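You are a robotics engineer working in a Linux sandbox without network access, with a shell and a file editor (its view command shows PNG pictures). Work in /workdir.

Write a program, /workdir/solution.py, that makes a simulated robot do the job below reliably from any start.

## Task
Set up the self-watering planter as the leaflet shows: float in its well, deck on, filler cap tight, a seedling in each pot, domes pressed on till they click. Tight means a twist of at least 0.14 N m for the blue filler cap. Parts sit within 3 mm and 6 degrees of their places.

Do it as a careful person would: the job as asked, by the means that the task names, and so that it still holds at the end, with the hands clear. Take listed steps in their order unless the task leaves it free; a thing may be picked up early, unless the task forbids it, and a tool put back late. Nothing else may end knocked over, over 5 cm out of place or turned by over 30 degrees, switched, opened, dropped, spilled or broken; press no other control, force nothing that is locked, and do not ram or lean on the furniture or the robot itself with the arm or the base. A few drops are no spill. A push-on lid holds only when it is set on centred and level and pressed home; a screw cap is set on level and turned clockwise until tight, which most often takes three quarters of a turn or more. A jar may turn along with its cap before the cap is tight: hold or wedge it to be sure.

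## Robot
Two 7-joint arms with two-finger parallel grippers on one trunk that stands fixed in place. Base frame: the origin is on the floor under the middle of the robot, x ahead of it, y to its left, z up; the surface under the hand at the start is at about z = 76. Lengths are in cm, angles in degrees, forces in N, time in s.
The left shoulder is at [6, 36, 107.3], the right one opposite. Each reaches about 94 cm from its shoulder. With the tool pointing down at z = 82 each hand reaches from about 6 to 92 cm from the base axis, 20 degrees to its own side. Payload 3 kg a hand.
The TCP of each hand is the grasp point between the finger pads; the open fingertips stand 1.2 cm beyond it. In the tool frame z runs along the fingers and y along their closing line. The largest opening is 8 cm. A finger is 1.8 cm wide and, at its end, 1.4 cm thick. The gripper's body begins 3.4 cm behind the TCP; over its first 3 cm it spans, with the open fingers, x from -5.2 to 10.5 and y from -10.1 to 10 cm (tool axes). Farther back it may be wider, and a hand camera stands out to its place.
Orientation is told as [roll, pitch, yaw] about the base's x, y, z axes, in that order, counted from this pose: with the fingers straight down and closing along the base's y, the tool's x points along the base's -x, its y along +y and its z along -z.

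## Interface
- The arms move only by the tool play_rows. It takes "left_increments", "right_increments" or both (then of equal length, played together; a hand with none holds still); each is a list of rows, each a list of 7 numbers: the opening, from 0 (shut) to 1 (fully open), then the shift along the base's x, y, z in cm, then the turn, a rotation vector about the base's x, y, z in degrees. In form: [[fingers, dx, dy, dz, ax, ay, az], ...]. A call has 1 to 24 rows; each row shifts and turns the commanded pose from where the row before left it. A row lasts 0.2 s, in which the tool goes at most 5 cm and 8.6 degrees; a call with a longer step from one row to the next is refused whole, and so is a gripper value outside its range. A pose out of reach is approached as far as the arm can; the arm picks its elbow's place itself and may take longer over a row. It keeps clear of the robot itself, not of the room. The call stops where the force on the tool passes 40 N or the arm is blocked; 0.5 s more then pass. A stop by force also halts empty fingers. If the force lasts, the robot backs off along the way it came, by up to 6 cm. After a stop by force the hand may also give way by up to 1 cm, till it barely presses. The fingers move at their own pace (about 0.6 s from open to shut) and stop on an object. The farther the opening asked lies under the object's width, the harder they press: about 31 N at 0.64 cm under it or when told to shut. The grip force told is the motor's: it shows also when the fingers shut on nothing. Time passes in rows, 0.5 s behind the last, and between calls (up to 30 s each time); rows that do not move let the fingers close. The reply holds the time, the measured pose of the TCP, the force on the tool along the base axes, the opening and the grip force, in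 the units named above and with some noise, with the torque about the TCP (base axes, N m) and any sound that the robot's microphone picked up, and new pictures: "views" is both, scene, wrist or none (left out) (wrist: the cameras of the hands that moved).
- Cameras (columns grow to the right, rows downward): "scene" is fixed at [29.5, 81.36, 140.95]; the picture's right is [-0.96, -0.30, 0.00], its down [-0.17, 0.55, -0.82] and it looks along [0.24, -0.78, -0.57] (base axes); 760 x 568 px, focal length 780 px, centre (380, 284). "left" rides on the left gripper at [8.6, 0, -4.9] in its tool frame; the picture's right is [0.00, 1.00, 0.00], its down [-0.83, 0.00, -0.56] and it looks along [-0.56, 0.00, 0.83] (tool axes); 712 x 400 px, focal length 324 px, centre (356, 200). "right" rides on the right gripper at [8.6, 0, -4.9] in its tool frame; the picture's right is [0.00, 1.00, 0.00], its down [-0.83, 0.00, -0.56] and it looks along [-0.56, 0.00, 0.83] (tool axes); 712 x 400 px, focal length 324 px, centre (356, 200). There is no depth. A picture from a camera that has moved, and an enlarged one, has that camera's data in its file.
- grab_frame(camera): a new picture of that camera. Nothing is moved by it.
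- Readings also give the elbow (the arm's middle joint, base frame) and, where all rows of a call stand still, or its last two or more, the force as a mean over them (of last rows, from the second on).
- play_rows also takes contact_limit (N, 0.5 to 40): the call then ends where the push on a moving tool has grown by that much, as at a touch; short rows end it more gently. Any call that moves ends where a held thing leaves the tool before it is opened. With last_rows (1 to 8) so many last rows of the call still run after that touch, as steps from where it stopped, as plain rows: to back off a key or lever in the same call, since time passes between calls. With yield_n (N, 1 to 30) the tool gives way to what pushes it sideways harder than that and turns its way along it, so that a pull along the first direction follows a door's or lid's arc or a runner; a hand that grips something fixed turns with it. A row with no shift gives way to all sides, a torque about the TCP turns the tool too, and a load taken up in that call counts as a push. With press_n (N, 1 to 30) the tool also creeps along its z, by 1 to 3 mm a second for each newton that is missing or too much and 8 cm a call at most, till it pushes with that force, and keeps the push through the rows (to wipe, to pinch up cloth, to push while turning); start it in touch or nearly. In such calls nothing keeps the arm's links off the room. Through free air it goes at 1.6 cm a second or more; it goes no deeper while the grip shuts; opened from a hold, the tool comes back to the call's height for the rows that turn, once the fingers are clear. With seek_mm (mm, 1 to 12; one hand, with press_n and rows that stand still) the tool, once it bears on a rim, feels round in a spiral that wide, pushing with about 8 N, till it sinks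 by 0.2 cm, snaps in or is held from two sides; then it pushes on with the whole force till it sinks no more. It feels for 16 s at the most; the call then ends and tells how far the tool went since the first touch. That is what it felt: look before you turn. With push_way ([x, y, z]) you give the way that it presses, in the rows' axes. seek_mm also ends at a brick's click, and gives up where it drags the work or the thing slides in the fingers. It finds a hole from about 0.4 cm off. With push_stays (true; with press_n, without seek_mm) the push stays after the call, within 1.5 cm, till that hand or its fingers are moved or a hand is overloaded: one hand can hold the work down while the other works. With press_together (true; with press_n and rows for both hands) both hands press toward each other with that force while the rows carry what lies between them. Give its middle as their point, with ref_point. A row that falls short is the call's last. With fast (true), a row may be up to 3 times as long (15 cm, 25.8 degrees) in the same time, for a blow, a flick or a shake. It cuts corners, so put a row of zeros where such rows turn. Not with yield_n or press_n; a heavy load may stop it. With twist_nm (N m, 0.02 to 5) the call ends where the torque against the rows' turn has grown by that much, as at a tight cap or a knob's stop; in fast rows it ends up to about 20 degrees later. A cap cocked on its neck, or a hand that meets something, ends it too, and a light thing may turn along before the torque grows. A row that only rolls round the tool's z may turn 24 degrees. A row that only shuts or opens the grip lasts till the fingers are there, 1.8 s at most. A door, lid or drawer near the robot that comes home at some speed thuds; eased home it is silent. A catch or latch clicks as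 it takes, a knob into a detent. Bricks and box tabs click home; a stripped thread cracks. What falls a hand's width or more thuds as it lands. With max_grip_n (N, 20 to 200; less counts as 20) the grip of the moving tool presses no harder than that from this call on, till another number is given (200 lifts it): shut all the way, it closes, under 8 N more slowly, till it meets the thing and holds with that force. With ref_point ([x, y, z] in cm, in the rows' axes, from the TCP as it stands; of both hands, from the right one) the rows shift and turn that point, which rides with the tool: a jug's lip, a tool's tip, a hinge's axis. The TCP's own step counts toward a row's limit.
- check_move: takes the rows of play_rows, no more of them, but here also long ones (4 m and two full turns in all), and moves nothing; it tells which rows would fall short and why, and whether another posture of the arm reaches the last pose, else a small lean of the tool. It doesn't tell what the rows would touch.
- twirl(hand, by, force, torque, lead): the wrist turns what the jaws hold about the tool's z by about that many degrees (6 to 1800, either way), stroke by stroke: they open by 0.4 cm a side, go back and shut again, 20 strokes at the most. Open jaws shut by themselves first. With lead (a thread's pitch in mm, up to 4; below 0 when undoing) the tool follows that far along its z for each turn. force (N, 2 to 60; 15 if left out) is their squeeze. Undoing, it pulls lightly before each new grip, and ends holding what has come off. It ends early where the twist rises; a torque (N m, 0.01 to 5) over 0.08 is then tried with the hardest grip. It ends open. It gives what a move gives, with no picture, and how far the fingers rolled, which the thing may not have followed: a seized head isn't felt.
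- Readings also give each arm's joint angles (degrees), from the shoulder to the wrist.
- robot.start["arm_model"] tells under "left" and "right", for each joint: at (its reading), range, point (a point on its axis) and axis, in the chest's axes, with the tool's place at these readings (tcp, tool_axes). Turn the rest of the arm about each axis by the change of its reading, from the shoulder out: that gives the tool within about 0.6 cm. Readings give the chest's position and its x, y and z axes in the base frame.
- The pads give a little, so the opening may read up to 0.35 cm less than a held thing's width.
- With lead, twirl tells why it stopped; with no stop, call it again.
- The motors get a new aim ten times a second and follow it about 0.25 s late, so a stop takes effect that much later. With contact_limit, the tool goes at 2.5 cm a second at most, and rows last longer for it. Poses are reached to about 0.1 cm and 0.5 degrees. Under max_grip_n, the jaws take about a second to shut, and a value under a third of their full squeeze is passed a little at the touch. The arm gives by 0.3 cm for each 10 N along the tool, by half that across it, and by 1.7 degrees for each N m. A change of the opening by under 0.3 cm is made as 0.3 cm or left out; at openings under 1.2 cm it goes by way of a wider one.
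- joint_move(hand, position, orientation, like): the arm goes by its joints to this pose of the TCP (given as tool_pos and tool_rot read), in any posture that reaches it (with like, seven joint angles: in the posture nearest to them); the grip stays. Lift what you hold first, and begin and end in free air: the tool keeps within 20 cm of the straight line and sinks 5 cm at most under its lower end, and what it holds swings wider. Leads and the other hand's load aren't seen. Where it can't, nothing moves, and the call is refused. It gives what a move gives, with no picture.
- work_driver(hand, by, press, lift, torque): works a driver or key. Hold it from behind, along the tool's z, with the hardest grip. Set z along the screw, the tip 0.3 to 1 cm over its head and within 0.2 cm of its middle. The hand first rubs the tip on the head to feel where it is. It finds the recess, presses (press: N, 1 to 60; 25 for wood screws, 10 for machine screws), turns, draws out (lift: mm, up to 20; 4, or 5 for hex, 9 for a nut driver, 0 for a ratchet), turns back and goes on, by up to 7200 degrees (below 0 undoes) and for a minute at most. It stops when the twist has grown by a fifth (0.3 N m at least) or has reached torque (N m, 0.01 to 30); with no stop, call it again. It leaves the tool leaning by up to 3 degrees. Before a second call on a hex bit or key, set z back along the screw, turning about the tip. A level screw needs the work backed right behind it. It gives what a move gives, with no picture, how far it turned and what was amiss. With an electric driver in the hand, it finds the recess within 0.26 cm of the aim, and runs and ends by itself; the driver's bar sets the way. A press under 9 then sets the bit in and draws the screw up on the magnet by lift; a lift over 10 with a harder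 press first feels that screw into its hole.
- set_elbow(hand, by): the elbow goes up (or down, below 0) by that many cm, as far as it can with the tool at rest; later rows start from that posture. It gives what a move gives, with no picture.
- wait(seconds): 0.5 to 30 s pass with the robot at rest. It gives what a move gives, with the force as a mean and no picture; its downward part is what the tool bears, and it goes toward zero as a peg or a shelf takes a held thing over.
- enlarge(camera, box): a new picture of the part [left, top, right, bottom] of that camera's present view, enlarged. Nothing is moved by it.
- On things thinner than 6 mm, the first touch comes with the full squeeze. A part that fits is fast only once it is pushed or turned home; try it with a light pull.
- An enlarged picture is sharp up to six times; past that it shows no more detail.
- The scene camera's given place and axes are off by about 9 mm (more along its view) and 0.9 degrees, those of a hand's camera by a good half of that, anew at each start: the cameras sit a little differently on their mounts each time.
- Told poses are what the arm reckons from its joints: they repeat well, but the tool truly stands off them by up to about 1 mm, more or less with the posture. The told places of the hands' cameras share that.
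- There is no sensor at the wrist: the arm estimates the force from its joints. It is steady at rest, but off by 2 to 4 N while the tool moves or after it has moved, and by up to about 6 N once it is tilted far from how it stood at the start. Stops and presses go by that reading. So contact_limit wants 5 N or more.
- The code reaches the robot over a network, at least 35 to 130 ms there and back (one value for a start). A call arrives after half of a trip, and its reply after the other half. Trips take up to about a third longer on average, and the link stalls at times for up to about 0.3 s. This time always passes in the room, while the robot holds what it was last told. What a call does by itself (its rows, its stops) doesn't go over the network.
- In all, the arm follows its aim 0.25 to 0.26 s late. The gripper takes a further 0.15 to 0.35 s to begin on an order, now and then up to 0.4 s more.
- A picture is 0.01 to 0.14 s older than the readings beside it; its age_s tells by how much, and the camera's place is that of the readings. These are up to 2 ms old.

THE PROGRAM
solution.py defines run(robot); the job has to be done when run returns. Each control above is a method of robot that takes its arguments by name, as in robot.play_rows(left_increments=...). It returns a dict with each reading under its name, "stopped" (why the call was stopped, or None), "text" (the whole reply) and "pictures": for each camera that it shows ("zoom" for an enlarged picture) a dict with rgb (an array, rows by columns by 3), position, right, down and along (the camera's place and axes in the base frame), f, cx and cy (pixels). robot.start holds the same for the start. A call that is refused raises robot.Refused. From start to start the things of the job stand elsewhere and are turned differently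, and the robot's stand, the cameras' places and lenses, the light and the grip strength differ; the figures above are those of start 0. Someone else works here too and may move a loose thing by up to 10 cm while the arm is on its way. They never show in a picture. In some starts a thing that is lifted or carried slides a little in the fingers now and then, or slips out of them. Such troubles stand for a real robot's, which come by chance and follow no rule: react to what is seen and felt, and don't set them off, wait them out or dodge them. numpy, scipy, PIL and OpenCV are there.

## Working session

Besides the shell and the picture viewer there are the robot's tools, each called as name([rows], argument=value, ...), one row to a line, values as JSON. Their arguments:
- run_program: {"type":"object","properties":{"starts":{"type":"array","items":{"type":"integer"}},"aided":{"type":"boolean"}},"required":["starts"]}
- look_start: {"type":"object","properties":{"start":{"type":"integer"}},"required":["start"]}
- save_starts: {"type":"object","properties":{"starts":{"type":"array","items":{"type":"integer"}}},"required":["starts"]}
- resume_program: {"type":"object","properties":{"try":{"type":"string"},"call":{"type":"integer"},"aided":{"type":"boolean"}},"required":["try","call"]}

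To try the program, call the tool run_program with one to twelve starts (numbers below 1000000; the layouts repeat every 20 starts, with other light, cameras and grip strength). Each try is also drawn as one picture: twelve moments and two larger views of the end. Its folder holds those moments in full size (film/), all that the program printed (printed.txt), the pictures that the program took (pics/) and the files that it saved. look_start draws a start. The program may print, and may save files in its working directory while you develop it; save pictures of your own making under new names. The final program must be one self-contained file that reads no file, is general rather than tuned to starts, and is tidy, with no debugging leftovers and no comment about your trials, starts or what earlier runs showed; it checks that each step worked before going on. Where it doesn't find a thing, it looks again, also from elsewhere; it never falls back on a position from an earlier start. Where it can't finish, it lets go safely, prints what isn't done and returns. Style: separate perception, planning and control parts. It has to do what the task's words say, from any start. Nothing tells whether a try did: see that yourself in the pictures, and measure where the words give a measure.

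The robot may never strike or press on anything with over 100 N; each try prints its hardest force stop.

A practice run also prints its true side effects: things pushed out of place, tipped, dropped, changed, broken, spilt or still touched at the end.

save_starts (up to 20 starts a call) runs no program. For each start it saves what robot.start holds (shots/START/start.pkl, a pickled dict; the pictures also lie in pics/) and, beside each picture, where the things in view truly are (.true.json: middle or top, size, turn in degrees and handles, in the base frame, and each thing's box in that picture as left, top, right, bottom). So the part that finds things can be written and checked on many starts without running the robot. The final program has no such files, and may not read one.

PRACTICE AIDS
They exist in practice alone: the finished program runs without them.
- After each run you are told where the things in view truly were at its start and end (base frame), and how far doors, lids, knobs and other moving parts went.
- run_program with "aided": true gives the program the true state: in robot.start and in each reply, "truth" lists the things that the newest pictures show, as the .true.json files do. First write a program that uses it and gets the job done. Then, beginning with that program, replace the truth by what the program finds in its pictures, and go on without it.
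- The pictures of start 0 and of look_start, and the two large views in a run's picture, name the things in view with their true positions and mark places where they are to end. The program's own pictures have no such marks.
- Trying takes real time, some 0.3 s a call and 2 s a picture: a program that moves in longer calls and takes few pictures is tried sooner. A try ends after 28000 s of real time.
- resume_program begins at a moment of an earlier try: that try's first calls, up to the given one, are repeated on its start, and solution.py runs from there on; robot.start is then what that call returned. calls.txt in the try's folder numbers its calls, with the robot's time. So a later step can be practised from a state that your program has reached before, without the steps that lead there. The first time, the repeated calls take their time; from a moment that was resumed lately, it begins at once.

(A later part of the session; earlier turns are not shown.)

run_program(starts=[51,63,66,67,69,73,74,79], aided=true)

```text
start 51: the program ran to its end; ended at 859 s after 512 calls; force stops 0; side effects: none; picture: runs/027_start51/film.png
truly, at the start (base frame, cm): white planter trough middle [61.3, -5.0, 80.0], turned -90.0 degrees; cork float middle [75.0, -24.3, 79.9], turned -109.0 degrees; green planter deck middle [72.3, -5.0, 79.3], turned -90.0 degrees; small clay pot middle [58.0, 23.2, 79.1], turned 127.0 degrees; basil seedling plug middle [51.3, 13.7, 77.6], turned -110.0 degrees; small clay pot middle [66.8, 23.8, 79.1], turned 65.0 degrees; basil seedling plug middle [63.2, 12.8, 80.4], turned 64.0 degrees; small clay pot middle [73.7, 21.2, 79.1], turned -90.0 degrees; basil seedling plug middle [73.7, 14.0, 80.4], turned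 -90.0 degrees; clear dome middle [57.7, -35.7, 79.0], turned -93.0 degrees; clear dome middle [64.9, -25.2, 79.4], turned 88.0 degrees; clear dome middle [80.9, -28.6, 78.3], turned -67.0 degrees; blue filler cap middle [82.0, -22.2, 76.7], turned -84.0 degrees; planter leaflet middle [86.4, 15.6, 89.3], turned -90.0 degrees; soda stand head middle [93.0, -13.0, 114.5], slid to 0.0 (shut 0.0, open 15.0); soda siphon stand gas button middle [93.0, -13.0, 117.0], slid to -0.0 (shut 0.0, open 0.6)
truly, at the end (base frame, cm): white planter trough middle [61.4, -4.9, 80.0], turned -90.0 degrees; green planter deck middle [61.3, -5.0, 83.4], turned -90.0 degrees; small clay pot middle [61.2, 3.8, 81.9], turned 128.0 degrees; basil seedling plug middle [61.1, -9.1, 83.6], turned -60.0 degrees; small clay pot middle [61.2, -2.5, 81.9], turned 65.0 degrees; basil seedling plug middle [61.3, -2.6, 83.6], turned 63.0 degrees; small clay pot middle [61.2, -9.1, 81.9], turned -45.0 degrees; basil seedling plug middle [61.1, 3.8, 83.6], turned -90.0 degrees; clear dome middle [61.2, -2.5, 86.3], turned -141.0 degrees; clear dome middle [61.2, 3.8, 86.3], turned 87.0 degrees; clear dome middle [61.2, -9.1, 86.3], turned -9.0 degrees; blue filler cap middle [61.3, -15.4, 84.1], turned -25.0 degrees; lighter trigger middle [61.5, 60.6, 78.8], slid to -0.0 (shut 0.0, open 0.3); candle lighter middle [61.3, 59.1, 77.2], turned -100.0 degrees; coffee pot middle [67.0, -46.3, 80.5], turned 90.0 degrees; candle snuffer middle [67.7, 56.3, 78.2], turned -92.0 degrees
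truly, parts that move: soda stand head slides from 0 (shut) to 150 (open) mm: 0 at the start, 0 to 0 on the way, 0 at the end; soda siphon stand gas button slides from 0 (shut) to 6 (open) mm: -0 at the start, -0 to -0 on the way, -0 at the end; lighter trigger slides from 0 (shut) to 3 (open) mm: -0 at the start, -0 to -0 on the way, -0 at the end; coffee mill crank turns from 0 (shut) to 360 (open) degrees: 0 at the start, 0 to 0 on the way, 0 at the end
512 The planter is set up.
calls 512 pictures 119 sim 858 real 1222 cpu 78

start 63: the program ran to its end; ended at 832 s after 511 calls; force stops 0; side effects: none; picture: runs/027_start63/film.png
truly, at the start (base frame, cm): white planter trough middle [56.1, -10.3, 80.0], turned -90.0 degrees; cork float middle [74.8, -14.1, 78.8], turned 162.0 degrees; green planter deck middle [67.1, -10.2, 79.3], turned -90.0 degrees; small clay pot middle [53.2, 18.3, 79.1], turned -19.0 degrees; basil seedling plug middle [54.0, 8.7, 80.4], turned -90.0 degrees; small clay pot middle [61.1, 16.0, 79.1], turned -90.0 degrees; basil seedling plug middle [61.2, 8.8, 80.4], turned -90.0 degrees; small clay pot middle [68.3, 16.0, 79.1], turned -90.0 degrees; basil seedling plug middle [68.4, 8.8, 80.4], turned -90.0 degrees; clear dome middle [56.1, -32.5, 79.4], turned -23.0 degrees; clear dome middle [64.6, -31.8, 79.4], turned -121.0 degrees; clear dome middle [73.9, -33.8, 78.9], turned -160.0 degrees; blue filler cap middle [73.8, -22.3, 76.7], turned 101.0 degrees; planter leaflet middle [81.4, 10.6, 89.3], turned -90.0 degrees; coffee pot middle [62.0, -51.3, 80.5], turned 90.0 degrees; table candle middle [76.0, 48.0, 80.2], turned 90.0 degrees
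truly, at the end (base frame, cm): white planter trough middle [56.1, -10.3, 80.0], turned -90.0 degrees; green planter deck middle [56.1, -10.3, 83.4], turned -90.0 degrees; small clay pot middle [56.2, -1.5, 81.9], turned -4.0 degrees; basil seedling plug middle [56.1, -14.2, 83.6], turned -90.0 degrees; small clay pot middle [56.1, -7.9, 81.9], turned -90.0 degrees; basil seedling plug middle [56.1, -8.0, 83.6], turned -106.0 degrees; small clay pot middle [56.1, -14.3, 81.9], turned -74.0 degrees; basil seedling plug middle [56.2, -1.4, 83.6], turned -90.0 degrees; clear dome middle [56.2, -1.5, 86.3], turned -52.0 degrees; clear dome middle [56.1, -7.9, 86.3], turned -79.0 degrees; clear dome middle [56.1, -14.3, 86.3], turned -102.0 degrees; blue filler cap middle [56.1, -20.7, 84.1], turned 102.0 degrees; lighter trigger middle [56.6, 55.5, 78.8], slid to -0.0 (shut 0.0, open 0.3); candle lighter middle [56.3, 54.1, 77.2], turned -100.0 degrees; coffee pot middle [62.0, -51.3, 80.5], turned 90.0 degrees; candle snuffer middle [62.7, 51.3, 78.2], turned -92.0 degrees
truly, parts that move: lighter trigger slides from 0 (shut) to 3 (open) mm: -0 at the start, -0 to -0 on the way, -0 at the end; soda stand head slides from 0 (shut) to 150 (open) mm: 0 at the start, 0 to 0 on the way, 0 at the end; coffee mill crank turns from 0 (shut) to 360 (open) degrees: 0 at the start, 0 to 0 on the way, 0 at the end
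511 The planter is set up.
calls 511 pictures 114 sim 832 real 1277 cpu 75

start 66: the program ran to its end; ended at 879 s after 538 calls; force stops 0; side effects: none; picture: runs/027_start66/film.png
truly, at the start (base frame, cm): white planter trough middle [49.1, -5.2, 80.0], turned 93.0 degrees; cork float middle [68.9, -19.3, 78.8], turned 64.0 degrees; green planter deck middle [62.3, -5.0, 79.3], turned -90.0 degrees; small clay pot middle [49.3, 21.2, 79.1], turned -90.0 degrees; basil seedling plug middle [41.0, 13.5, 77.6], turned -91.0 degrees; small clay pot middle [56.5, 21.2, 79.1], turned -90.0 degrees; basil seedling plug middle [56.5, 14.0, 80.4], turned -90.0 degrees; small clay pot middle [63.7, 21.2, 79.1], turned -90.0 degrees; basil seedling plug middle [63.7, 14.0, 80.4], turned -90.0 degrees; clear dome middle [51.1, -28.7, 79.4], turned 20.0 degrees; clear dome middle [59.4, -24.9, 79.4], turned 92.0 degrees; clear dome middle [67.2, -33.8, 79.0], turned -176.0 degrees; blue filler cap middle [68.8, -26.4, 76.7], turned 106.0 degrees; soda stand head middle [83.0, -13.0, 114.5], slid to 0.0 (shut 0.0, open 15.0); soda siphon stand gas button middle [83.0, -13.0, 117.0], slid to -0.0 (shut 0.0, open 0.6); planter leaflet middle [76.4, 15.6, 89.3], turned -90.0 degrees
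truly, at the end (base frame, cm): white planter trough middle [49.2, -5.1, 80.0], turned 93.0 degrees; green planter deck middle [49.2, -5.1, 83.4], turned 93.0 degrees; small clay pot middle [49.7, -13.8, 81.9], turned -90.0 degrees; basil seedling plug middle [49.0, -0.8, 83.6], turned 102.0 degrees; small clay pot middle [49.3, -7.4, 81.9], turned -86.0 degrees; basil seedling plug middle [49.3, -7.3, 83.6], turned -90.0 degrees; small clay pot middle [49.0, -0.9, 81.9], turned -37.0 degrees; basil seedling plug middle [49.7, -13.8, 83.6], turned -90.0 degrees; clear dome middle [49.7, -13.8, 86.3], turned -25.0 degrees; clear dome middle [49.3, -7.4, 86.3], turned 123.0 degrees; clear dome middle [49.0, -0.9, 86.3], turned 80.0 degrees; blue filler cap middle [48.6, 5.3, 84.1], turned 106.0 degrees; coffee pot middle [57.0, -46.3, 80.5], turned 90.0 degrees; candle snuffer middle [57.7, 56.3, 78.2], turned -92.0 degrees; music box lid middle [56.8, -83.0, 84.0], turned to -0.0 degrees (shut 0.0, open 100.0)
truly, parts that move: soda stand head slides from 0 (shut) to 150 (open) mm: 0 at the start, 0 to 0 on the way, 0 at the end; soda siphon stand gas button slides from 0 (shut) to 6 (open) mm: -0 at the start, -0 to -0 on the way, -0 at the end; music box lid turns from 0 (shut) to 100 (open) degrees: -0 at the start, -0 to -0 on the way, -0 at the end; coffee mill crank turns from 0 (shut) to 360 (open) degrees: 0 at the start, 0 to 0 on the way, 0 at the end; lighter trigger slides from 0 (shut) to 3 (open) mm: -0 at the start, -0 to -0 on the way, -0 at the end
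269 To put pot 3 in: the pot is no longer as it was seen.
538 The planter is set up.
calls 538 pictures 125 sim 879 real 1289 cpu 87

start 67: the program ran to its end; ended at 873 s after 507 calls; force stops 0; side effects: none; picture: runs/027_start67/film.png
truly, at the start (base frame, cm): white planter trough middle [51.3, 10.0, 80.0], turned -90.0 degrees; cork float middle [53.8, -9.8, 79.9], turned 79.0 degrees; green planter deck middle [62.3, 10.0, 79.3], turned -90.0 degrees; small clay pot middle [46.7, 37.8, 79.1], turned 87.0 degrees; basil seedling plug middle [49.3, 29.0, 80.4], turned -90.0 degrees; small clay pot middle [56.5, 36.2, 79.1], turned -90.0 degrees; basil seedling plug middle [56.5, 29.0, 80.4], turned -90.0 degrees; small clay pot middle [63.7, 36.2, 79.1], turned -90.0 degrees; basil seedling plug middle [63.7, 29.0, 80.4], turned -90.0 degrees; clear dome middle [47.2, -21.8, 78.9], turned 78.0 degrees; clear dome middle [61.0, -14.5, 79.4], turned -62.0 degrees; clear dome middle [69.8, -17.4, 78.3], turned 169.0 degrees; blue filler cap middle [68.6, -7.1, 76.7], turned 160.0 degrees; potting work board middle [56.5, 10.0, 77.1], turned -90.0 degrees; coffee pot middle [57.0, -31.3, 80.5], turned 90.0 degrees; soda stand head middle [83.0, 2.0, 114.5], slid to 0.0 (shut 0.0, open 15.0)
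truly, at the end (base frame, cm): white planter trough middle [51.4, 10.0, 80.0], turned -90.0 degrees; green planter deck middle [51.3, 9.9, 83.4], turned -90.0 degrees; small clay pot middle [51.4, 12.2, 81.9], turned 118.0 degrees; basil seedling plug middle [51.3, 12.1, 83.6], turned -91.0 degrees; small clay pot middle [51.3, 18.6, 81.9], turned -120.0 degrees; basil seedling plug middle [51.4, 18.6, 83.6], turned -90.0 degrees; small clay pot middle [51.2, 5.9, 81.9], turned -119.0 degrees; basil seedling plug middle [51.1, 5.9, 83.6], turned -90.0 degrees; clear dome middle [51.3, 18.6, 86.3], turned 93.0 degrees; clear dome middle [51.4, 12.2, 86.3], turned -31.0 degrees; clear dome middle [51.2, 5.9, 86.3], turned -103.0 degrees; blue filler cap middle [51.3, -0.5, 84.1], turned 160.0 degrees; music box lid middle [56.8, -68.0, 84.0], turned to -0.0 degrees (shut 0.0, open 100.0); music box middle [57.0, -68.0, 79.7], turned -90.0 degrees; music box crank middle [58.0, -70.7, 80.0], turned to 0.0 degrees (shut 0.0, open 360.0); candle snuffer middle [57.7, 71.3, 78.2], turned -92.0 degrees
truly, parts that move: soda stand head slides from 0 (shut) to 150 (open) mm: 0 at the start, 0 to 0 on the way, 0 at the end; music box lid turns from 0 (shut) to 100 (open) degrees: -0 at the start, -0 to -0 on the way, -0 at the end; soda siphon stand gas button slides from 0 (shut) to 6 (open) mm: -0 at the start, -0 to -0 on the way, -0 at the end; coffee mill crank turns from 0 (shut) to 360 (open) degrees: 0 at the start, 0 to 0 on the way, 0 at the end; lighter trigger slides from 0 (shut) to 3 (open) mm: -0 at the start, -0 to -0 on the way, -0 at the end; music box crank turns from 0 (shut) to 360 (open) degrees: 0 at the start, 0 to 0 on the way, 0 at the end
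222 To put pot 1 in: the pot lies otherwise than planned for.
507 The planter is set up.
calls 507 pictures 117 sim 873 real 1319 cpu 79

start 69: the program ran to its end; ended at 694 s after 425 calls; force stops 0; side effects: none; picture: runs/027_start69/film.png
truly, at the start (base frame, cm): white planter trough middle [49.9, -4.4, 79.9], turned -140.0 degrees; cork float middle [77.9, -13.4, 78.8], turned 48.0 degrees; green planter deck middle [67.3, 0.0, 79.3], turned -90.0 degrees; small clay pot middle [54.3, 26.2, 79.1], turned -90.0 degrees; basil seedling plug middle [55.4, 20.0, 80.4], turned -40.0 degrees; small clay pot middle [61.2, 29.2, 79.1], turned 31.0 degrees; basil seedling plug middle [63.0, 20.2, 80.4], turned -6.0 degrees; small clay pot middle [68.7, 26.2, 79.1], turned -90.0 degrees; basil seedling plug middle [68.7, 19.0, 80.4], turned -90.0 degrees; clear dome middle [52.6, -26.5, 79.4], turned -15.0 degrees; clear dome middle [76.8, -23.1, 78.3], turned -27.0 degrees; clear dome middle [66.5, -24.2, 79.4], turned -95.0 degrees; blue filler cap middle [57.0, -18.8, 77.8], turned -90.0 degrees; planter leaflet middle [81.4, 20.6, 89.3], turned -90.0 degrees; coffee pot middle [62.0, -41.3, 80.5], turned 90.0 degrees; potting work board middle [61.5, 0.0, 77.1], turned -90.0 degrees
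truly, at the end (base frame, cm): white planter trough middle [55.2, -1.3, 80.0], turned -90.0 degrees; cork float middle [55.1, -11.7, 80.8], turned -164.0 degrees; green planter deck middle [54.8, -1.3, 81.6], turned -90.0 degrees; small clay pot middle [54.3, 26.2, 79.1], turned -90.0 degrees; basil seedling plug middle [55.4, 20.0, 80.4], turned -40.0 degrees; small clay pot middle [61.2, 29.2, 79.1], turned 31.0 degrees; basil seedling plug middle [63.0, 20.2, 80.4], turned -6.0 degrees; small clay pot middle [68.7, 26.2, 79.1], turned -90.0 degrees; basil seedling plug middle [68.7, 19.0, 80.4], turned -90.0 degrees; clear dome middle [52.6, -26.5, 79.4], turned -15.0 degrees; clear dome middle [76.8, -23.1, 78.3], turned -27.0 degrees; clear dome middle [66.5, -24.2, 79.4], turned -95.0 degrees; blue filler cap middle [54.8, -12.1, 83.6], turned 6.0 degrees; potting work board middle [61.5, 0.0, 77.1], turned -90.0 degrees; candle snuffer middle [62.7, 61.3, 78.2], turned -92.0 degrees
truly, parts that move: lighter trigger slides from 0 (shut) to 3 (open) mm: -0 at the start, -0 to -0 on the way, -0 at the end; soda stand head slides from 0 (shut) to 150 (open) mm: 0 at the start, 0 to 0 on the way, 0 at the end; soda siphon stand gas button slides from 0 (shut) to 6 (open) mm: -0 at the start, -0 to -0 on the way, -0 at the end; coffee mill crank turns from 0 (shut) to 360 (open) degrees: 0 at the start, 0 to 0 on the way, 0 at the end
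182 To put the deck on: the deck does not sit as it should.
220 To put the deck on: the deck does not sit as it should.
278 To put the deck on: the deck does not sit as it should.
346 To screw the filler cap tight: the filler cap does not sit as it should.
355 To screw the filler cap tight: the planter is no longer where it was seen.
370 To screw the filler cap tight: the trough is not to be found.
383 To screw the filler cap tight: the trough is not to be found.
425 To screw the filler cap tight: the planter is no longer where it was seen.
dev abort
calls 425 pictures 115 sim 694 real 899 cpu 94

start 73: the program ran to its end; ended at 946 s after 577 calls; force stops 0; side effects: none; picture: runs/027_start73/film.png
truly, at the start (base frame, cm): white planter trough middle [53.6, -12.0, 80.0], turned -93.0 degrees; cork float middle [78.6, -34.3, 78.8], turned -114.0 degrees; green planter deck middle [67.3, -10.0, 79.3], turned -90.0 degrees; small clay pot middle [47.3, 16.0, 78.0], turned 89.0 degrees; basil seedling plug middle [46.5, 3.9, 77.6], turned -80.0 degrees; small clay pot middle [62.1, 19.3, 79.1], turned 71.0 degrees; basil seedling plug middle [62.1, 10.4, 80.4], turned 46.0 degrees; small clay pot middle [68.7, 16.2, 79.1], turned -90.0 degrees; basil seedling plug middle [68.7, 9.0, 80.4], turned -90.0 degrees; clear dome middle [51.6, -37.3, 79.4], turned -145.0 degrees; clear dome middle [77.1, -39.9, 78.3], turned 11.0 degrees; clear dome middle [65.0, -36.9, 79.4], turned 172.0 degrees; blue filler cap middle [74.1, -22.0, 76.7], turned 97.0 degrees; planter leaflet middle [81.4, 10.6, 89.3], turned -90.0 degrees; coffee pot middle [62.0, -51.3, 80.5], turned 90.0 degrees; potting work board middle [61.5, -10.0, 77.1], turned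 -90.0 degrees
truly, at the end (base frame, cm): white planter trough middle [55.6, -12.1, 80.0], turned -93.0 degrees; green planter deck middle [55.7, -12.1, 83.4], turned -93.0 degrees; small clay pot middle [55.4, -16.1, 81.9], turned 83.0 degrees; basil seedling plug middle [55.4, -16.1, 83.6], turned 57.0 degrees; small clay pot middle [56.2, -3.4, 81.9], turned 101.0 degrees; basil seedling plug middle [55.8, -9.9, 83.6], turned 45.0 degrees; small clay pot middle [55.9, -9.8, 81.9], turned -46.0 degrees; basil seedling plug middle [56.1, -3.4, 83.6], turned -91.0 degrees; clear dome middle [56.2, -3.4, 86.3], turned -131.0 degrees; clear dome middle [55.4, -16.1, 86.3], turned 175.0 degrees; clear dome middle [55.9, -9.8, 86.3], turned -67.0 degrees; blue filler cap middle [55.1, -22.5, 84.1], turned 101.0 degrees; lighter trigger middle [56.5, 55.6, 78.8], slid to -0.0 (shut 0.0, open 0.3); candle lighter middle [56.3, 54.1, 77.2], turned -100.0 degrees; coffee pot middle [62.0, -51.3, 80.5], turned 90.0 degrees; candle snuffer middle [62.7, 51.3, 78.2], turned -92.0 degrees
truly, parts that move: lighter trigger slides from 0 (shut) to 3 (open) mm: -0 at the start, -0 to -0 on the way, -0 at the end; soda stand head slides from 0 (shut) to 150 (open) mm: 0 at the start, 0 to 0 on the way, 0 at the end; soda siphon stand gas button slides from 0 (shut) to 6 (open) mm: -0 at the start, -0 to -0 on the way, -0 at the end; coffee mill crank turns from 0 (shut) to 360 (open) degrees: 0 at the start, 0 to 0 on the way, 0 at the end
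363 To put seedling 1 in: the seedling does not sit as it should.
577 The planter is set up.
calls 577 pictures 132 sim 946 real 1396 cpu 90

start 74: the program ran to its end; ended at 1008 s after 588 calls; force stops 0; side effects: none; picture: runs/027_start74/film.png
truly, at the start (base frame, cm): white planter trough middle [45.4, -5.7, 79.9], turned 119.0 degrees; cork float middle [64.2, -24.4, 79.9], turned 86.0 degrees; green planter deck middle [62.3, -5.0, 79.3], turned -90.0 degrees; small clay pot middle [50.0, 28.6, 78.0], turned -4.0 degrees; basil seedling plug middle [41.0, 15.5, 77.6], turned 90.0 degrees; small clay pot middle [56.5, 21.2, 79.1], turned -90.0 degrees; basil seedling plug middle [51.7, 14.0, 80.4], turned 111.0 degrees; small clay pot middle [63.7, 21.2, 79.1], turned -90.0 degrees; basil seedling plug middle [63.7, 14.0, 80.4], turned -90.0 degrees; clear dome middle [46.6, -26.0, 79.4], turned -33.0 degrees; clear dome middle [56.5, -31.2, 79.4], turned -90.0 degrees; clear dome middle [71.6, -34.8, 78.3], turned -83.0 degrees; blue filler cap middle [56.6, -24.2, 77.8], turned -71.0 degrees; planter leaflet middle [76.4, 15.6, 89.3], turned -90.0 degrees; soda stand head middle [83.0, -13.0, 114.5], slid to 0.0 (shut 0.0, open 15.0); soda siphon stand gas button middle [83.0, -13.0, 117.0], slid to -0.0 (shut 0.0, open 0.6)
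truly, at the end (base frame, cm): white planter trough middle [51.6, -5.9, 80.0], turned 102.0 degrees; green planter deck middle [51.6, -5.8, 83.4], turned 102.0 degrees; small clay pot middle [50.8, -1.8, 81.9], turned 97.0 degrees; basil seedling plug middle [50.8, -1.8, 83.6], turned 98.0 degrees; small clay pot middle [53.5, -14.3, 81.9], turned -91.0 degrees; basil seedling plug middle [52.1, -8.2, 83.6], turned 96.0 degrees; small clay pot middle [52.2, -8.2, 81.9], turned -120.0 degrees; basil seedling plug middle [53.4, -14.4, 83.6], turned -90.0 degrees; clear dome middle [53.5, -14.3, 86.3], turned -33.0 degrees; clear dome middle [52.2, -8.2, 86.3], turned -89.0 degrees; clear dome middle [50.8, -1.8, 86.3], turned -173.0 degrees; blue filler cap middle [49.4, 4.4, 84.1], turned -33.0 degrees; coffee pot middle [57.0, -46.3, 80.5], turned 90.0 degrees; music box lid middle [56.8, -83.0, 84.0], turned to -0.0 degrees (shut 0.0, open 100.0)
truly, parts that move: soda stand head slides from 0 (shut) to 150 (open) mm: 0 at the start, 0 to 0 on the way, 0 at the end; soda siphon stand gas button slides from 0 (shut) to 6 (open) mm: -0 at the start, -0 to -0 on the way, -0 at the end; lighter trigger slides from 0 (shut) to 3 (open) mm: -0 at the start, -0 to -0 on the way, -0 at the end; coffee mill crank turns from 0 (shut) to 360 (open) degrees: 0 at the start, 0 to 0 on the way, 0 at the end; music box lid turns from 0 (shut) to 100 (open) degrees: -0 at the start, -0 to -0 on the way, -0 at the end
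212 To screw the filler cap tight: the planter is no longer where it was seen.
588 The planter is set up.
calls 588 pictures 133 sim 1007 real 1409 cpu 91

start 79: the program ran to its end; ended at 863 s after 534 calls; force stops 0; side effects: none; picture: runs/027_start79/film.png
truly, at the start (base frame, cm): white planter trough middle [64.6, 3.3, 80.0], turned 86.0 degrees; cork float middle [80.2, -10.9, 79.9], turned 28.0 degrees; green planter deck middle [77.3, 10.0, 79.3], turned -90.0 degrees; small clay pot middle [69.8, 22.6, 79.1], turned -104.0 degrees; basil seedling plug middle [63.0, 28.1, 80.4], turned -146.0 degrees; small clay pot middle [71.5, 36.2, 79.1], turned -90.0 degrees; basil seedling plug middle [64.0, 46.1, 77.6], turned 178.0 degrees; small clay pot middle [78.7, 36.2, 79.1], turned -90.0 degrees; basil seedling plug middle [70.3, 29.2, 80.4], turned 45.0 degrees; clear dome middle [64.3, -16.2, 79.4], turned -90.0 degrees; clear dome middle [71.5, -16.2, 79.4], turned -90.0 degrees; clear dome middle [86.9, -12.3, 78.3], turned 175.0 degrees; blue filler cap middle [85.3, -2.9, 76.7], turned 62.0 degrees; coffee pot middle [72.0, -31.3, 80.5], turned 90.0 degrees; soda stand head middle [98.0, 2.0, 114.5], slid to 0.0 (shut 0.0, open 15.0); coffee mill crank middle [94.0, -43.3, 86.1], turned to 0.0 degrees (shut 0.0, open 360.0)
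truly, at the end (base frame, cm): white planter trough middle [64.7, 3.4, 80.0], turned 86.0 degrees; green planter deck middle [64.7, 3.5, 83.4], turned 86.0 degrees; small clay pot middle [65.0, 7.5, 81.9], turned -74.0 degrees; basil seedling plug middle [64.5, 1.1, 83.6], turned -146.0 degrees; small clay pot middle [64.6, 1.1, 81.9], turned -90.0 degrees; basil seedling plug middle [64.9, 7.5, 83.6], turned -115.0 degrees; small clay pot middle [64.2, -5.3, 81.9], turned -90.0 degrees; basil seedling plug middle [64.2, -5.3, 83.6], turned 44.0 degrees; clear dome middle [64.2, -5.3, 86.3], turned -46.0 degrees; clear dome middle [64.6, 1.1, 86.3], turned -179.0 degrees; clear dome middle [65.0, 7.5, 86.3], turned 100.0 degrees; blue filler cap middle [65.4, 13.8, 84.1], turned -177.0 degrees
truly, parts that move: soda stand head slides from 0 (shut) to 150 (open) mm: 0 at the start, 0 to 0 on the way, 0 at the end; coffee mill crank turns from 0 (shut) to 360 (open) degrees: 0 at the start, 0 to 0 on the way, 0 at the end
534 The planter is set up.
calls 534 pictures 119 sim 863 real 1272 cpu 70
```

```bash
cd /workdir && cut -c1-250 runs/027_start69/trace.txt | sed -n 1,200p | awk '$2>=100'
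```

```text
  119 102   large [('work board', [61.7, -0.0, 76.5], 0.65, -90, 1), ('deck', [67.3, -0.0, 79.3], 0.81, -90, 0), ('trough', [49.9, -4.4, 79.9], 0.77, -140, 5), ('leaflet', [81.4, 20.5, 89.7], 0.71, -90, 0)]
  119 102   parts pot [([54.3, 26.2, 79.0], 0.84, 0), ([61.2, 29.2, 79.0], 0.83, 0), ([68.7, 26.2, 79.0], 0.82, 0)] doubt 0
  119 102   parts seedling [([63.0, 20.2, 80.3], 0.81, 0), ([55.4, 20.0, 80.3], 0.78, 0), ([68.7, 19.0, 80.3], 0.76, 0)] doubt 0
  119 102   parts filler cap [([57.0, -18.8, 77.9], 0.75, 0)] doubt 0
  119 102   parts float [([77.9, -13.4, 78.8], 0.69, 0)] doubt 0
  119 102   parts dome [([76.8, -23.1, 78.3], 0.85, 0), ([52.6, -26.5, 79.4], 0.79, 0), ([66.5, -24.2, 79.4], 0.71, 0)] doubt 1
  119 102 == stand the trough firmly
  119 102 take right trough w0.95 cost 1.2 [51.8 -6.9 82.5] y40 l[-0. -5.] -> [55.1 -1.4 77.1] tilt 5>0
  153 106   refit trough 1 s0.61 m0.70 n2 [49.93 -4.33 79.88] t5  err[ 0.03  0.07 -0.02] tilt 4.6/4 yaw0.2
  158 109   refit trough 1 s0.62 m0.72 n2 [50.04 -4.27 79.87] t5  err[ 0.14  0.13 -0.03] tilt 4.6/4 yaw0.3
  158 109   refit trough 2 s0.67 m0.76 n2 [49.91 -4.37 79.88] t5  err[ 0.01  0.03 -0.02] tilt 4.6/4 yaw0.3
  172 119   held trough m0.51 slid [0.   0.03 0.06] [ 0.03 -0.01 -0.19]  err[-0.03  0.01 -0.06] tilt 0.2/1 yaw0.1
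  178 123   lowered left 0.00 off [-0.02 -0.05  0.  ] F [-0.8 -0.2 -5.1] op 0.89 dq 11
  182 126   refit trough 1 s0.62 m0.77 n2 [55.18 -1.52 79.99] t0  err[-0.02 -0.02 -0.01] tilt 0.1/0 yaw0.0
  182 126 == put the float in its well
  182 126 take right float w0.8 cost 18.1 [ 77.7 -13.4  81.4] y165 l[-10. -39.] -> [ 55.2 -11.9  77.9] tilt 0>0
  188 130   refit float 1 s0.44 m0.61 n9 [ 77.9  -13.38  78.77] t0  err[ 0.    0.02 -0.03] tilt 0.0/0
  194 133   refit float 1 s0.75 m0.72 n1 [ 77.93 -13.4   78.78] t0  err[ 0.03 -0.   -0.02] tilt 0.0/0
  194 133   refit float 2 s0.67 m0.72 n1 [ 77.93 -13.39  78.77] t0  err[ 0.03  0.01 -0.03] tilt 0.0/0
  220 145   held float m0.34 slid [-0.01  0.01 -0.02] [-0.   -0.01 -0.  ]  err[ 0.04 -0.13 -0.05] tilt 0.2/4
  220 146   planter ['0.63', '0.67']  err[-0.06  0.04  0.  ] tilt 0.1/0 yaw0.0
  220 146   base trough ['0.39'] [55.14 -1.46 80.  ]  err[-0.06  0.04  0.  ] tilt 0.1/0 yaw0.0
  227 150    play_rows {'contact_limit': 6.0} stopped in row 9 (right hand): the force on the tool changed by as much as was asked [55.3, -12.05, 85.93] [1.3, -1.8, 0.3]
  238 152    play_rows {'press_n': 8, 'seek_mm': 3, 'push_way': [0.00020172897814713252, 0.0016461599191593395, -0.999998624730524]} the right tool went since the first touch: [0.0, -0.22, -2.68] / stopped in row 6 (right hand): it sank and bears aga
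  240 153   lowered left -0.13 off [ 0.07 -0.23 -0.13] F [ 1.9 -3.1 -0.8] op 0.72 dq 12
  244 156   planter ['0.59']  err[-0.04 -0.08 -0.  ] tilt 0.1/0 yaw-0.1
  244 156   seen_in float True [(0.39, 0.66, [-0.01, -0.06, 0.01], 0.3), (0.38, 0.63, [0.06, 0.08, 0.86], 2.2)]
  244 156 == put the deck on
  244 156 take right deck w2.2 cost 6.4 [67.3 -0.8 79.6] y-0 l[-0. -0.] -> [55.2 -1.5 82.4] tilt 0>0
  251 161   refit deck 1 s0.80 m0.81 n2 [67.28 -0.03 79.3 ] t0  err[-0.02 -0.03  0.  ] tilt 0.1/0 yaw-0.0
  256 164   refit deck 1 s0.82 m0.85 n1 [67.26 -0.03 79.31] t0  err[-0.04 -0.03  0.01] tilt 0.1/0 yaw0.0
  256 164   refit deck 2 s0.85 m0.85 n1 [67.27 -0.03 79.3 ] t0  err[-0.03 -0.03  0.  ] tilt 0.1/0 yaw0.0
  269 174   held deck m0.78 slid [0.04 0.04 0.03] [-0.03  0.    0.27]  err[-0.05 -0.05 -0.01] tilt 0.1/0 yaw-0.2
  269 175   planter ['0.64', '0.77']  err[-0.03 -0.11 -0.02] tilt 0.1/0 yaw0.0
  269 175   base trough ['0.74'] [55.16 -1.51 79.98]  err[-0.04 -0.11 -0.02] tilt 0.1/0 yaw-0.0
  277 179   lowered left 0.02 off [-0.02  0.03  0.02] F [ 0.7 -0.4  0.1] op 2.09 dq 6
  281 182   planter ['0.56', '0.58', '0.53']  err[-0.27  0.2  -0.06] tilt 0.1/0 yaw0.0
  281 182   seen_in deck False [(0.65, 0.63, [0.12, 0.12, -0.03], 1.1), (0.82, 0.84, [0.25, 0.21, 0.02], 0.3)]
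  281 182 !! To put the deck on: the deck does not sit as it should.
  300 195   found again deck s0.82 m0.84 n31 [55.12 -1.5  83.49] -90  err[ 0.02 -0.1   0.09] tilt 1.1/0 yaw-0.1
  300 195 take right deck w2.2 cost 1.0 [55.1 -2.3 83. ] y-0 l[-0. -1.] -> [54.9 -1.2 82.3] tilt 1>0
  307 199   refit deck 1 s0.80 m0.82 n2 [55.12 -1.47 83.43] t1  err[ 0.02 -0.07  0.03] tilt 1.1/0 yaw-0.2
  312 202   refit deck 1 s0.79 m0.82 n1 [55.12 -1.47 83.41] t1  err[ 0.02 -0.07  0.01] tilt 1.0/0 yaw-0.3
  312 202   refit deck 2 s0.84 m0.84 n1 [55.12 -1.47 83.41] t1  err[ 0.02 -0.07  0.01] tilt 1.0/0 yaw-0.3
  325 212   held deck m0.75 slid [ 0.03  0.01 -0.04] [0.04 0.08 0.09]  err[-0.07  0.01 -0.02] tilt 0.2/1 yaw0.1
  325 213   planter ['0.59', '0.78']  err[-0.07 -0.09 -0.02] tilt 0.1/0 yaw-0.0
  325 213   base trough ['0.78'] [55.13 -1.48 79.98]  err[-0.07 -0.08 -0.02] tilt 0.1/0 yaw-0.0
  333 217   lowered left 0.03 off [0.   0.02 0.03] F [ 0.  -0.2  0.2] op 2.12 dq 8
  337 220   planter ['0.59', '0.53', '0.56']  err[-0.28 -0.38 -0.07] tilt 0.1/0 yaw0.1
  337 220   seen_in deck False [(0.71, 0.7, [-0.13, 0.09, 0.03], 0.7), (0.81, 0.83, [-0.22, 0.22, 0.01], 0.1)]
  337 220 !! To put the deck on: the deck does not sit as it should.
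  356 233   found again deck s0.83 m0.81 n31 [55.19 -1.56 83.42] -90  err[-0.01 -0.06  0.02] tilt 1.1/0 yaw0.1
  356 233 take right deck w2.2 cost 1.0 [55.2 -2.4 82.9] y0 l[0. 1.] -> [54.9 -1.8 82.3] tilt 1>0
  363 237   refit deck 1 s0.79 m0.80 n2 [55.14 -1.55 83.44] t1  err[-0.06 -0.05  0.04] tilt 1.1/0 yaw0.1
  369 240   refit deck 1 s0.79 m0.82 n2 [55.13 -1.56 83.44] t1  err[-0.07 -0.06  0.04] tilt 1.0/0 yaw0.1
  369 240   refit deck 2 s0.83 m0.83 n1 [55.13 -1.56 83.44] t1  err[-0.07 -0.06  0.04] tilt 1.0/0 yaw0.1
  381 250   held deck m0.73 slid [ 0.09 -0.04  0.01] [-0.03 -0.06  0.03]  err[-0.04 -0.04 -0.05] tilt 0.2/1 yaw-0.0
  381 251   planter ['0.65', '0.65', '0.65']  err[-0.27 -0.08 -0.01] tilt 0.2/0 yaw0.0
  381 251   base trough ['0.64'] [54.83 -1.57 79.98]  err[-0.27 -0.07 -0.02] tilt 0.2/0 yaw-0.0
  389 255    play_rows {'contact_limit': 6.0} stopped in row 13 (right hand): the force on the tool changed by as much as was asked [54.86, -2.33, 83.37] [-0.1, -1.3, 0.5]
  398 261    play_rows {'contact_limit': 6.0} stopped in row 14 (right hand): the force on the tool changed by as much as was asked [54.77, -2.32, 83.37] [1.4, -0.3, 0.2]
  408 267    play_rows {'contact_limit': 6.0} stopped in row 14 (right hand): the force on the tool changed by as much as was asked [55.09, -2.37, 83.3] [0.4, 0.4, -0.5]
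  417 273    play_rows {'contact_limit': 6.0} stopped in row 14 (right hand): the force on the tool changed by as much as was asked [54.9, -2.36, 83.35] [-0.8, 0.1, 2.4]
  436 275    play_rows {'press_n': 8, 'seek_mm': 3, 'push_way': [0.0026808550392957114, 0.0018600790464125216, -0.9999946765469295]} the right tool went since the first touch: [-0.14, 0.24, -0.73] [54.79, -2.09, 82.59] [1.4, -0.3, 6.2]
  436 275   lowered left -0.33 off [-0.1   0.25 -0.32] F [ 1.4 -0.3  6.2] op 2.15 dq 12
  440 278   planter ['0.57', '0.57']  err[-0.26  0.16 -0.05] tilt 0.2/0 yaw0.3
  440 278   seen_in deck False [(0.32, 0.39, [0.02, 0.11, -0.13], 1.2), (0.32, 0.38, [0.24, 0.1, -0.07], 2.3)]
  440 278 !! To put the deck on: the deck does not sit as it should.
  459 291   found again deck s0.70 m0.75 n173 [55.74 -1.33 81.77] -89  err[ 0.04 -0.03 -0.03] tilt 37.6/38 yaw-0.2
  459 291 take right deck w2.2 cost 7.9 [55.3 -2.2 81.5] y0 l[-3. 17.] -> [54.9 -1.1 82.3] tilt 38>0
  484 295   refit deck 1 s0.74 m0.80 n1 [55.68 -1.33 81.75] t38  err[-0.02 -0.03 -0.05] tilt 37.5/38 yaw-0.2
  489 298   refit deck 1 s0.67 m0.75 n1 [55.68 -1.34 81.78] t37  err[-0.02 -0.04 -0.02] tilt 37.3/38 yaw-0.2
  489 298   refit deck 2 s0.76 m0.82 n1 [55.68 -1.34 81.76] t37  err[-0.02 -0.04 -0.04] tilt 37.5/38 yaw-0.2
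  505 308   held deck m0.73 slid [ 0.05 -0.   -0.04] [ 0.01 -0.15  0.32]  err[-0.03 -0.04 -0.05] tilt 0.4/1 yaw-0.2
  505 309   planter ['0.43', '0.67', '0.67']  err[ 0.04 -0.09 -0.02] tilt 0.2/0 yaw0.4
  505 309   base trough ['0.71'] [55.24 -1.38 79.98]  err[ 0.04 -0.08 -0.02] tilt 0.2/0 yaw0.4
  513 313   lowered left 0.22 off [0.14 0.02 0.22] F [ 0.5 -1.1  2.6] op 2.25 dq 20
  517 316   planter ['0.64', '0.64']  err[-0.   -0.14 -0.01] tilt 0.1/0 yaw0.5
  517 316   seen_in deck True [(0.58, 0.55, [-0.01, -0.02, 0.05], 0.6), (0.85, 0.87, [-0.03, 0.16, 0.2], 4.8)]
  517 316 == screw the filler cap tight
  517 316 take right filler cap w3.3 cost 5.1 [ 57.  -18.9  78.9] y-75 l[19.  5.] -> [ 55.3 -11.8  83.9] tilt 0>0
  523 320   refit filler cap 1 s0.67 m0.74 n1 [ 56.95 -18.85  77.82] t0  err[-0.05 -0.05  0.02] tilt 0.0/0
  528 323   refit filler cap 1 s0.75 m0.72 n1 [ 57.   -18.76  77.89] t0  err[0.   0.04 0.09] tilt 0.0/0
  528 323   refit filler cap 2 s0.79 m0.81 n1 [ 56.98 -18.8   77.86] t0  err[-0.02 -0.    0.06] tilt 0.0/0
  544 333   held filler cap m0.71 slid [ 0.29 -0.02 -0.01] [ -0.   -23.35  -0.  ]  err[-0.23  0.03  0.07] tilt 23.3/0
  544 334   planter ['0.50', '0.51']  err[ 0.06 -0.07  0.02] tilt 0.1/0 yaw0.6
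  544 334   base deck ['0.56'] [55.28 -1.39 83.48]  err[-0.02  0.01 -0.22] tilt 0.1/5 yaw-0.4
  548 337   held filler cap m0.71 slid [-0.01  0.   -0.01] [-0. -0. -0.]  err[-0.1  -0.14  0.21] tilt 0.2/23
  548 338   planter ['0.64', '0.64']  err[ 0.03 -0.15 -0.01] tilt 0.1/0 yaw0.3
  548 338   base deck ['0.39'] [55.22 -1.46 83.45]  err[-0.08 -0.06 -0.25] tilt 0.1/5 yaw-0.7
  556 343   lowered left 0.03 off [0.01 0.04 0.03] F [ 1.2 -1.9 -0.2] op 3.16 dq 29
  560 346   planter ['0.49', '0.52']  err[0.06 0.4  0.01] tilt 0.1/0 yaw0.4
  560 346   seen_in filler cap False [(0.24, 0.18, [0.03, 0.05, -0.0], 0.0), (0.53, 0.47, [0.36, -0.04, 1.28], 2.8)]
  560 346 !! To screw the filler cap tight: the filler cap does not sit as it should.
  572 355 !! To screw the filler cap tight: the planter is no longer where it was seen.
  596 370 !! To screw the filler cap tight: the trough is not to be found.
  620 383 !! To screw the filler cap tight: the trough is not to be found.
  644 396   found again trough  [55.01 -1.32 79.81] -89  err[-0.19 -0.02 -0.19] tilt 3.2/0 yaw0.7
  667 406   seen_in filler cap False [(0.37, 0.3, [0.05, -0.04, -0.68], 0.1), (0.7, 0.65, [0.39, -0.41, -0.42], 18.5)]
  667 406   parts filler cap [] doubt 0
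  682 416   seen_in filler cap False [(0.2, 0.28, [0.03, -0.04, -0.65], 0.1), (0.23, 0.33, [-0.28, -0.26, -0.69], 8.5)]
  682 416   parts filler cap [] doubt 0
  694 425 !! To screw the filler cap tight: the planter is no longer where it was seen.
  694 425 Traceback (most recent call last):
    r = old(*a, **k); f(r, *a, **k); return r
    raise Lost(trough, "the planter is no longer where it was seen")
<run_path>.Lost: the planter is no longer where it was seen
During handling of the above exception, another exception occurred:
    try: _run(Spy(robot))
    while steps and self.attempt(*steps[0]):
    print(f"To {name}: {trouble}.")
    if _T[k] > 4 or _T['t'] > 2400: raise RuntimeError('dev abort')
RuntimeError: dev abort
```

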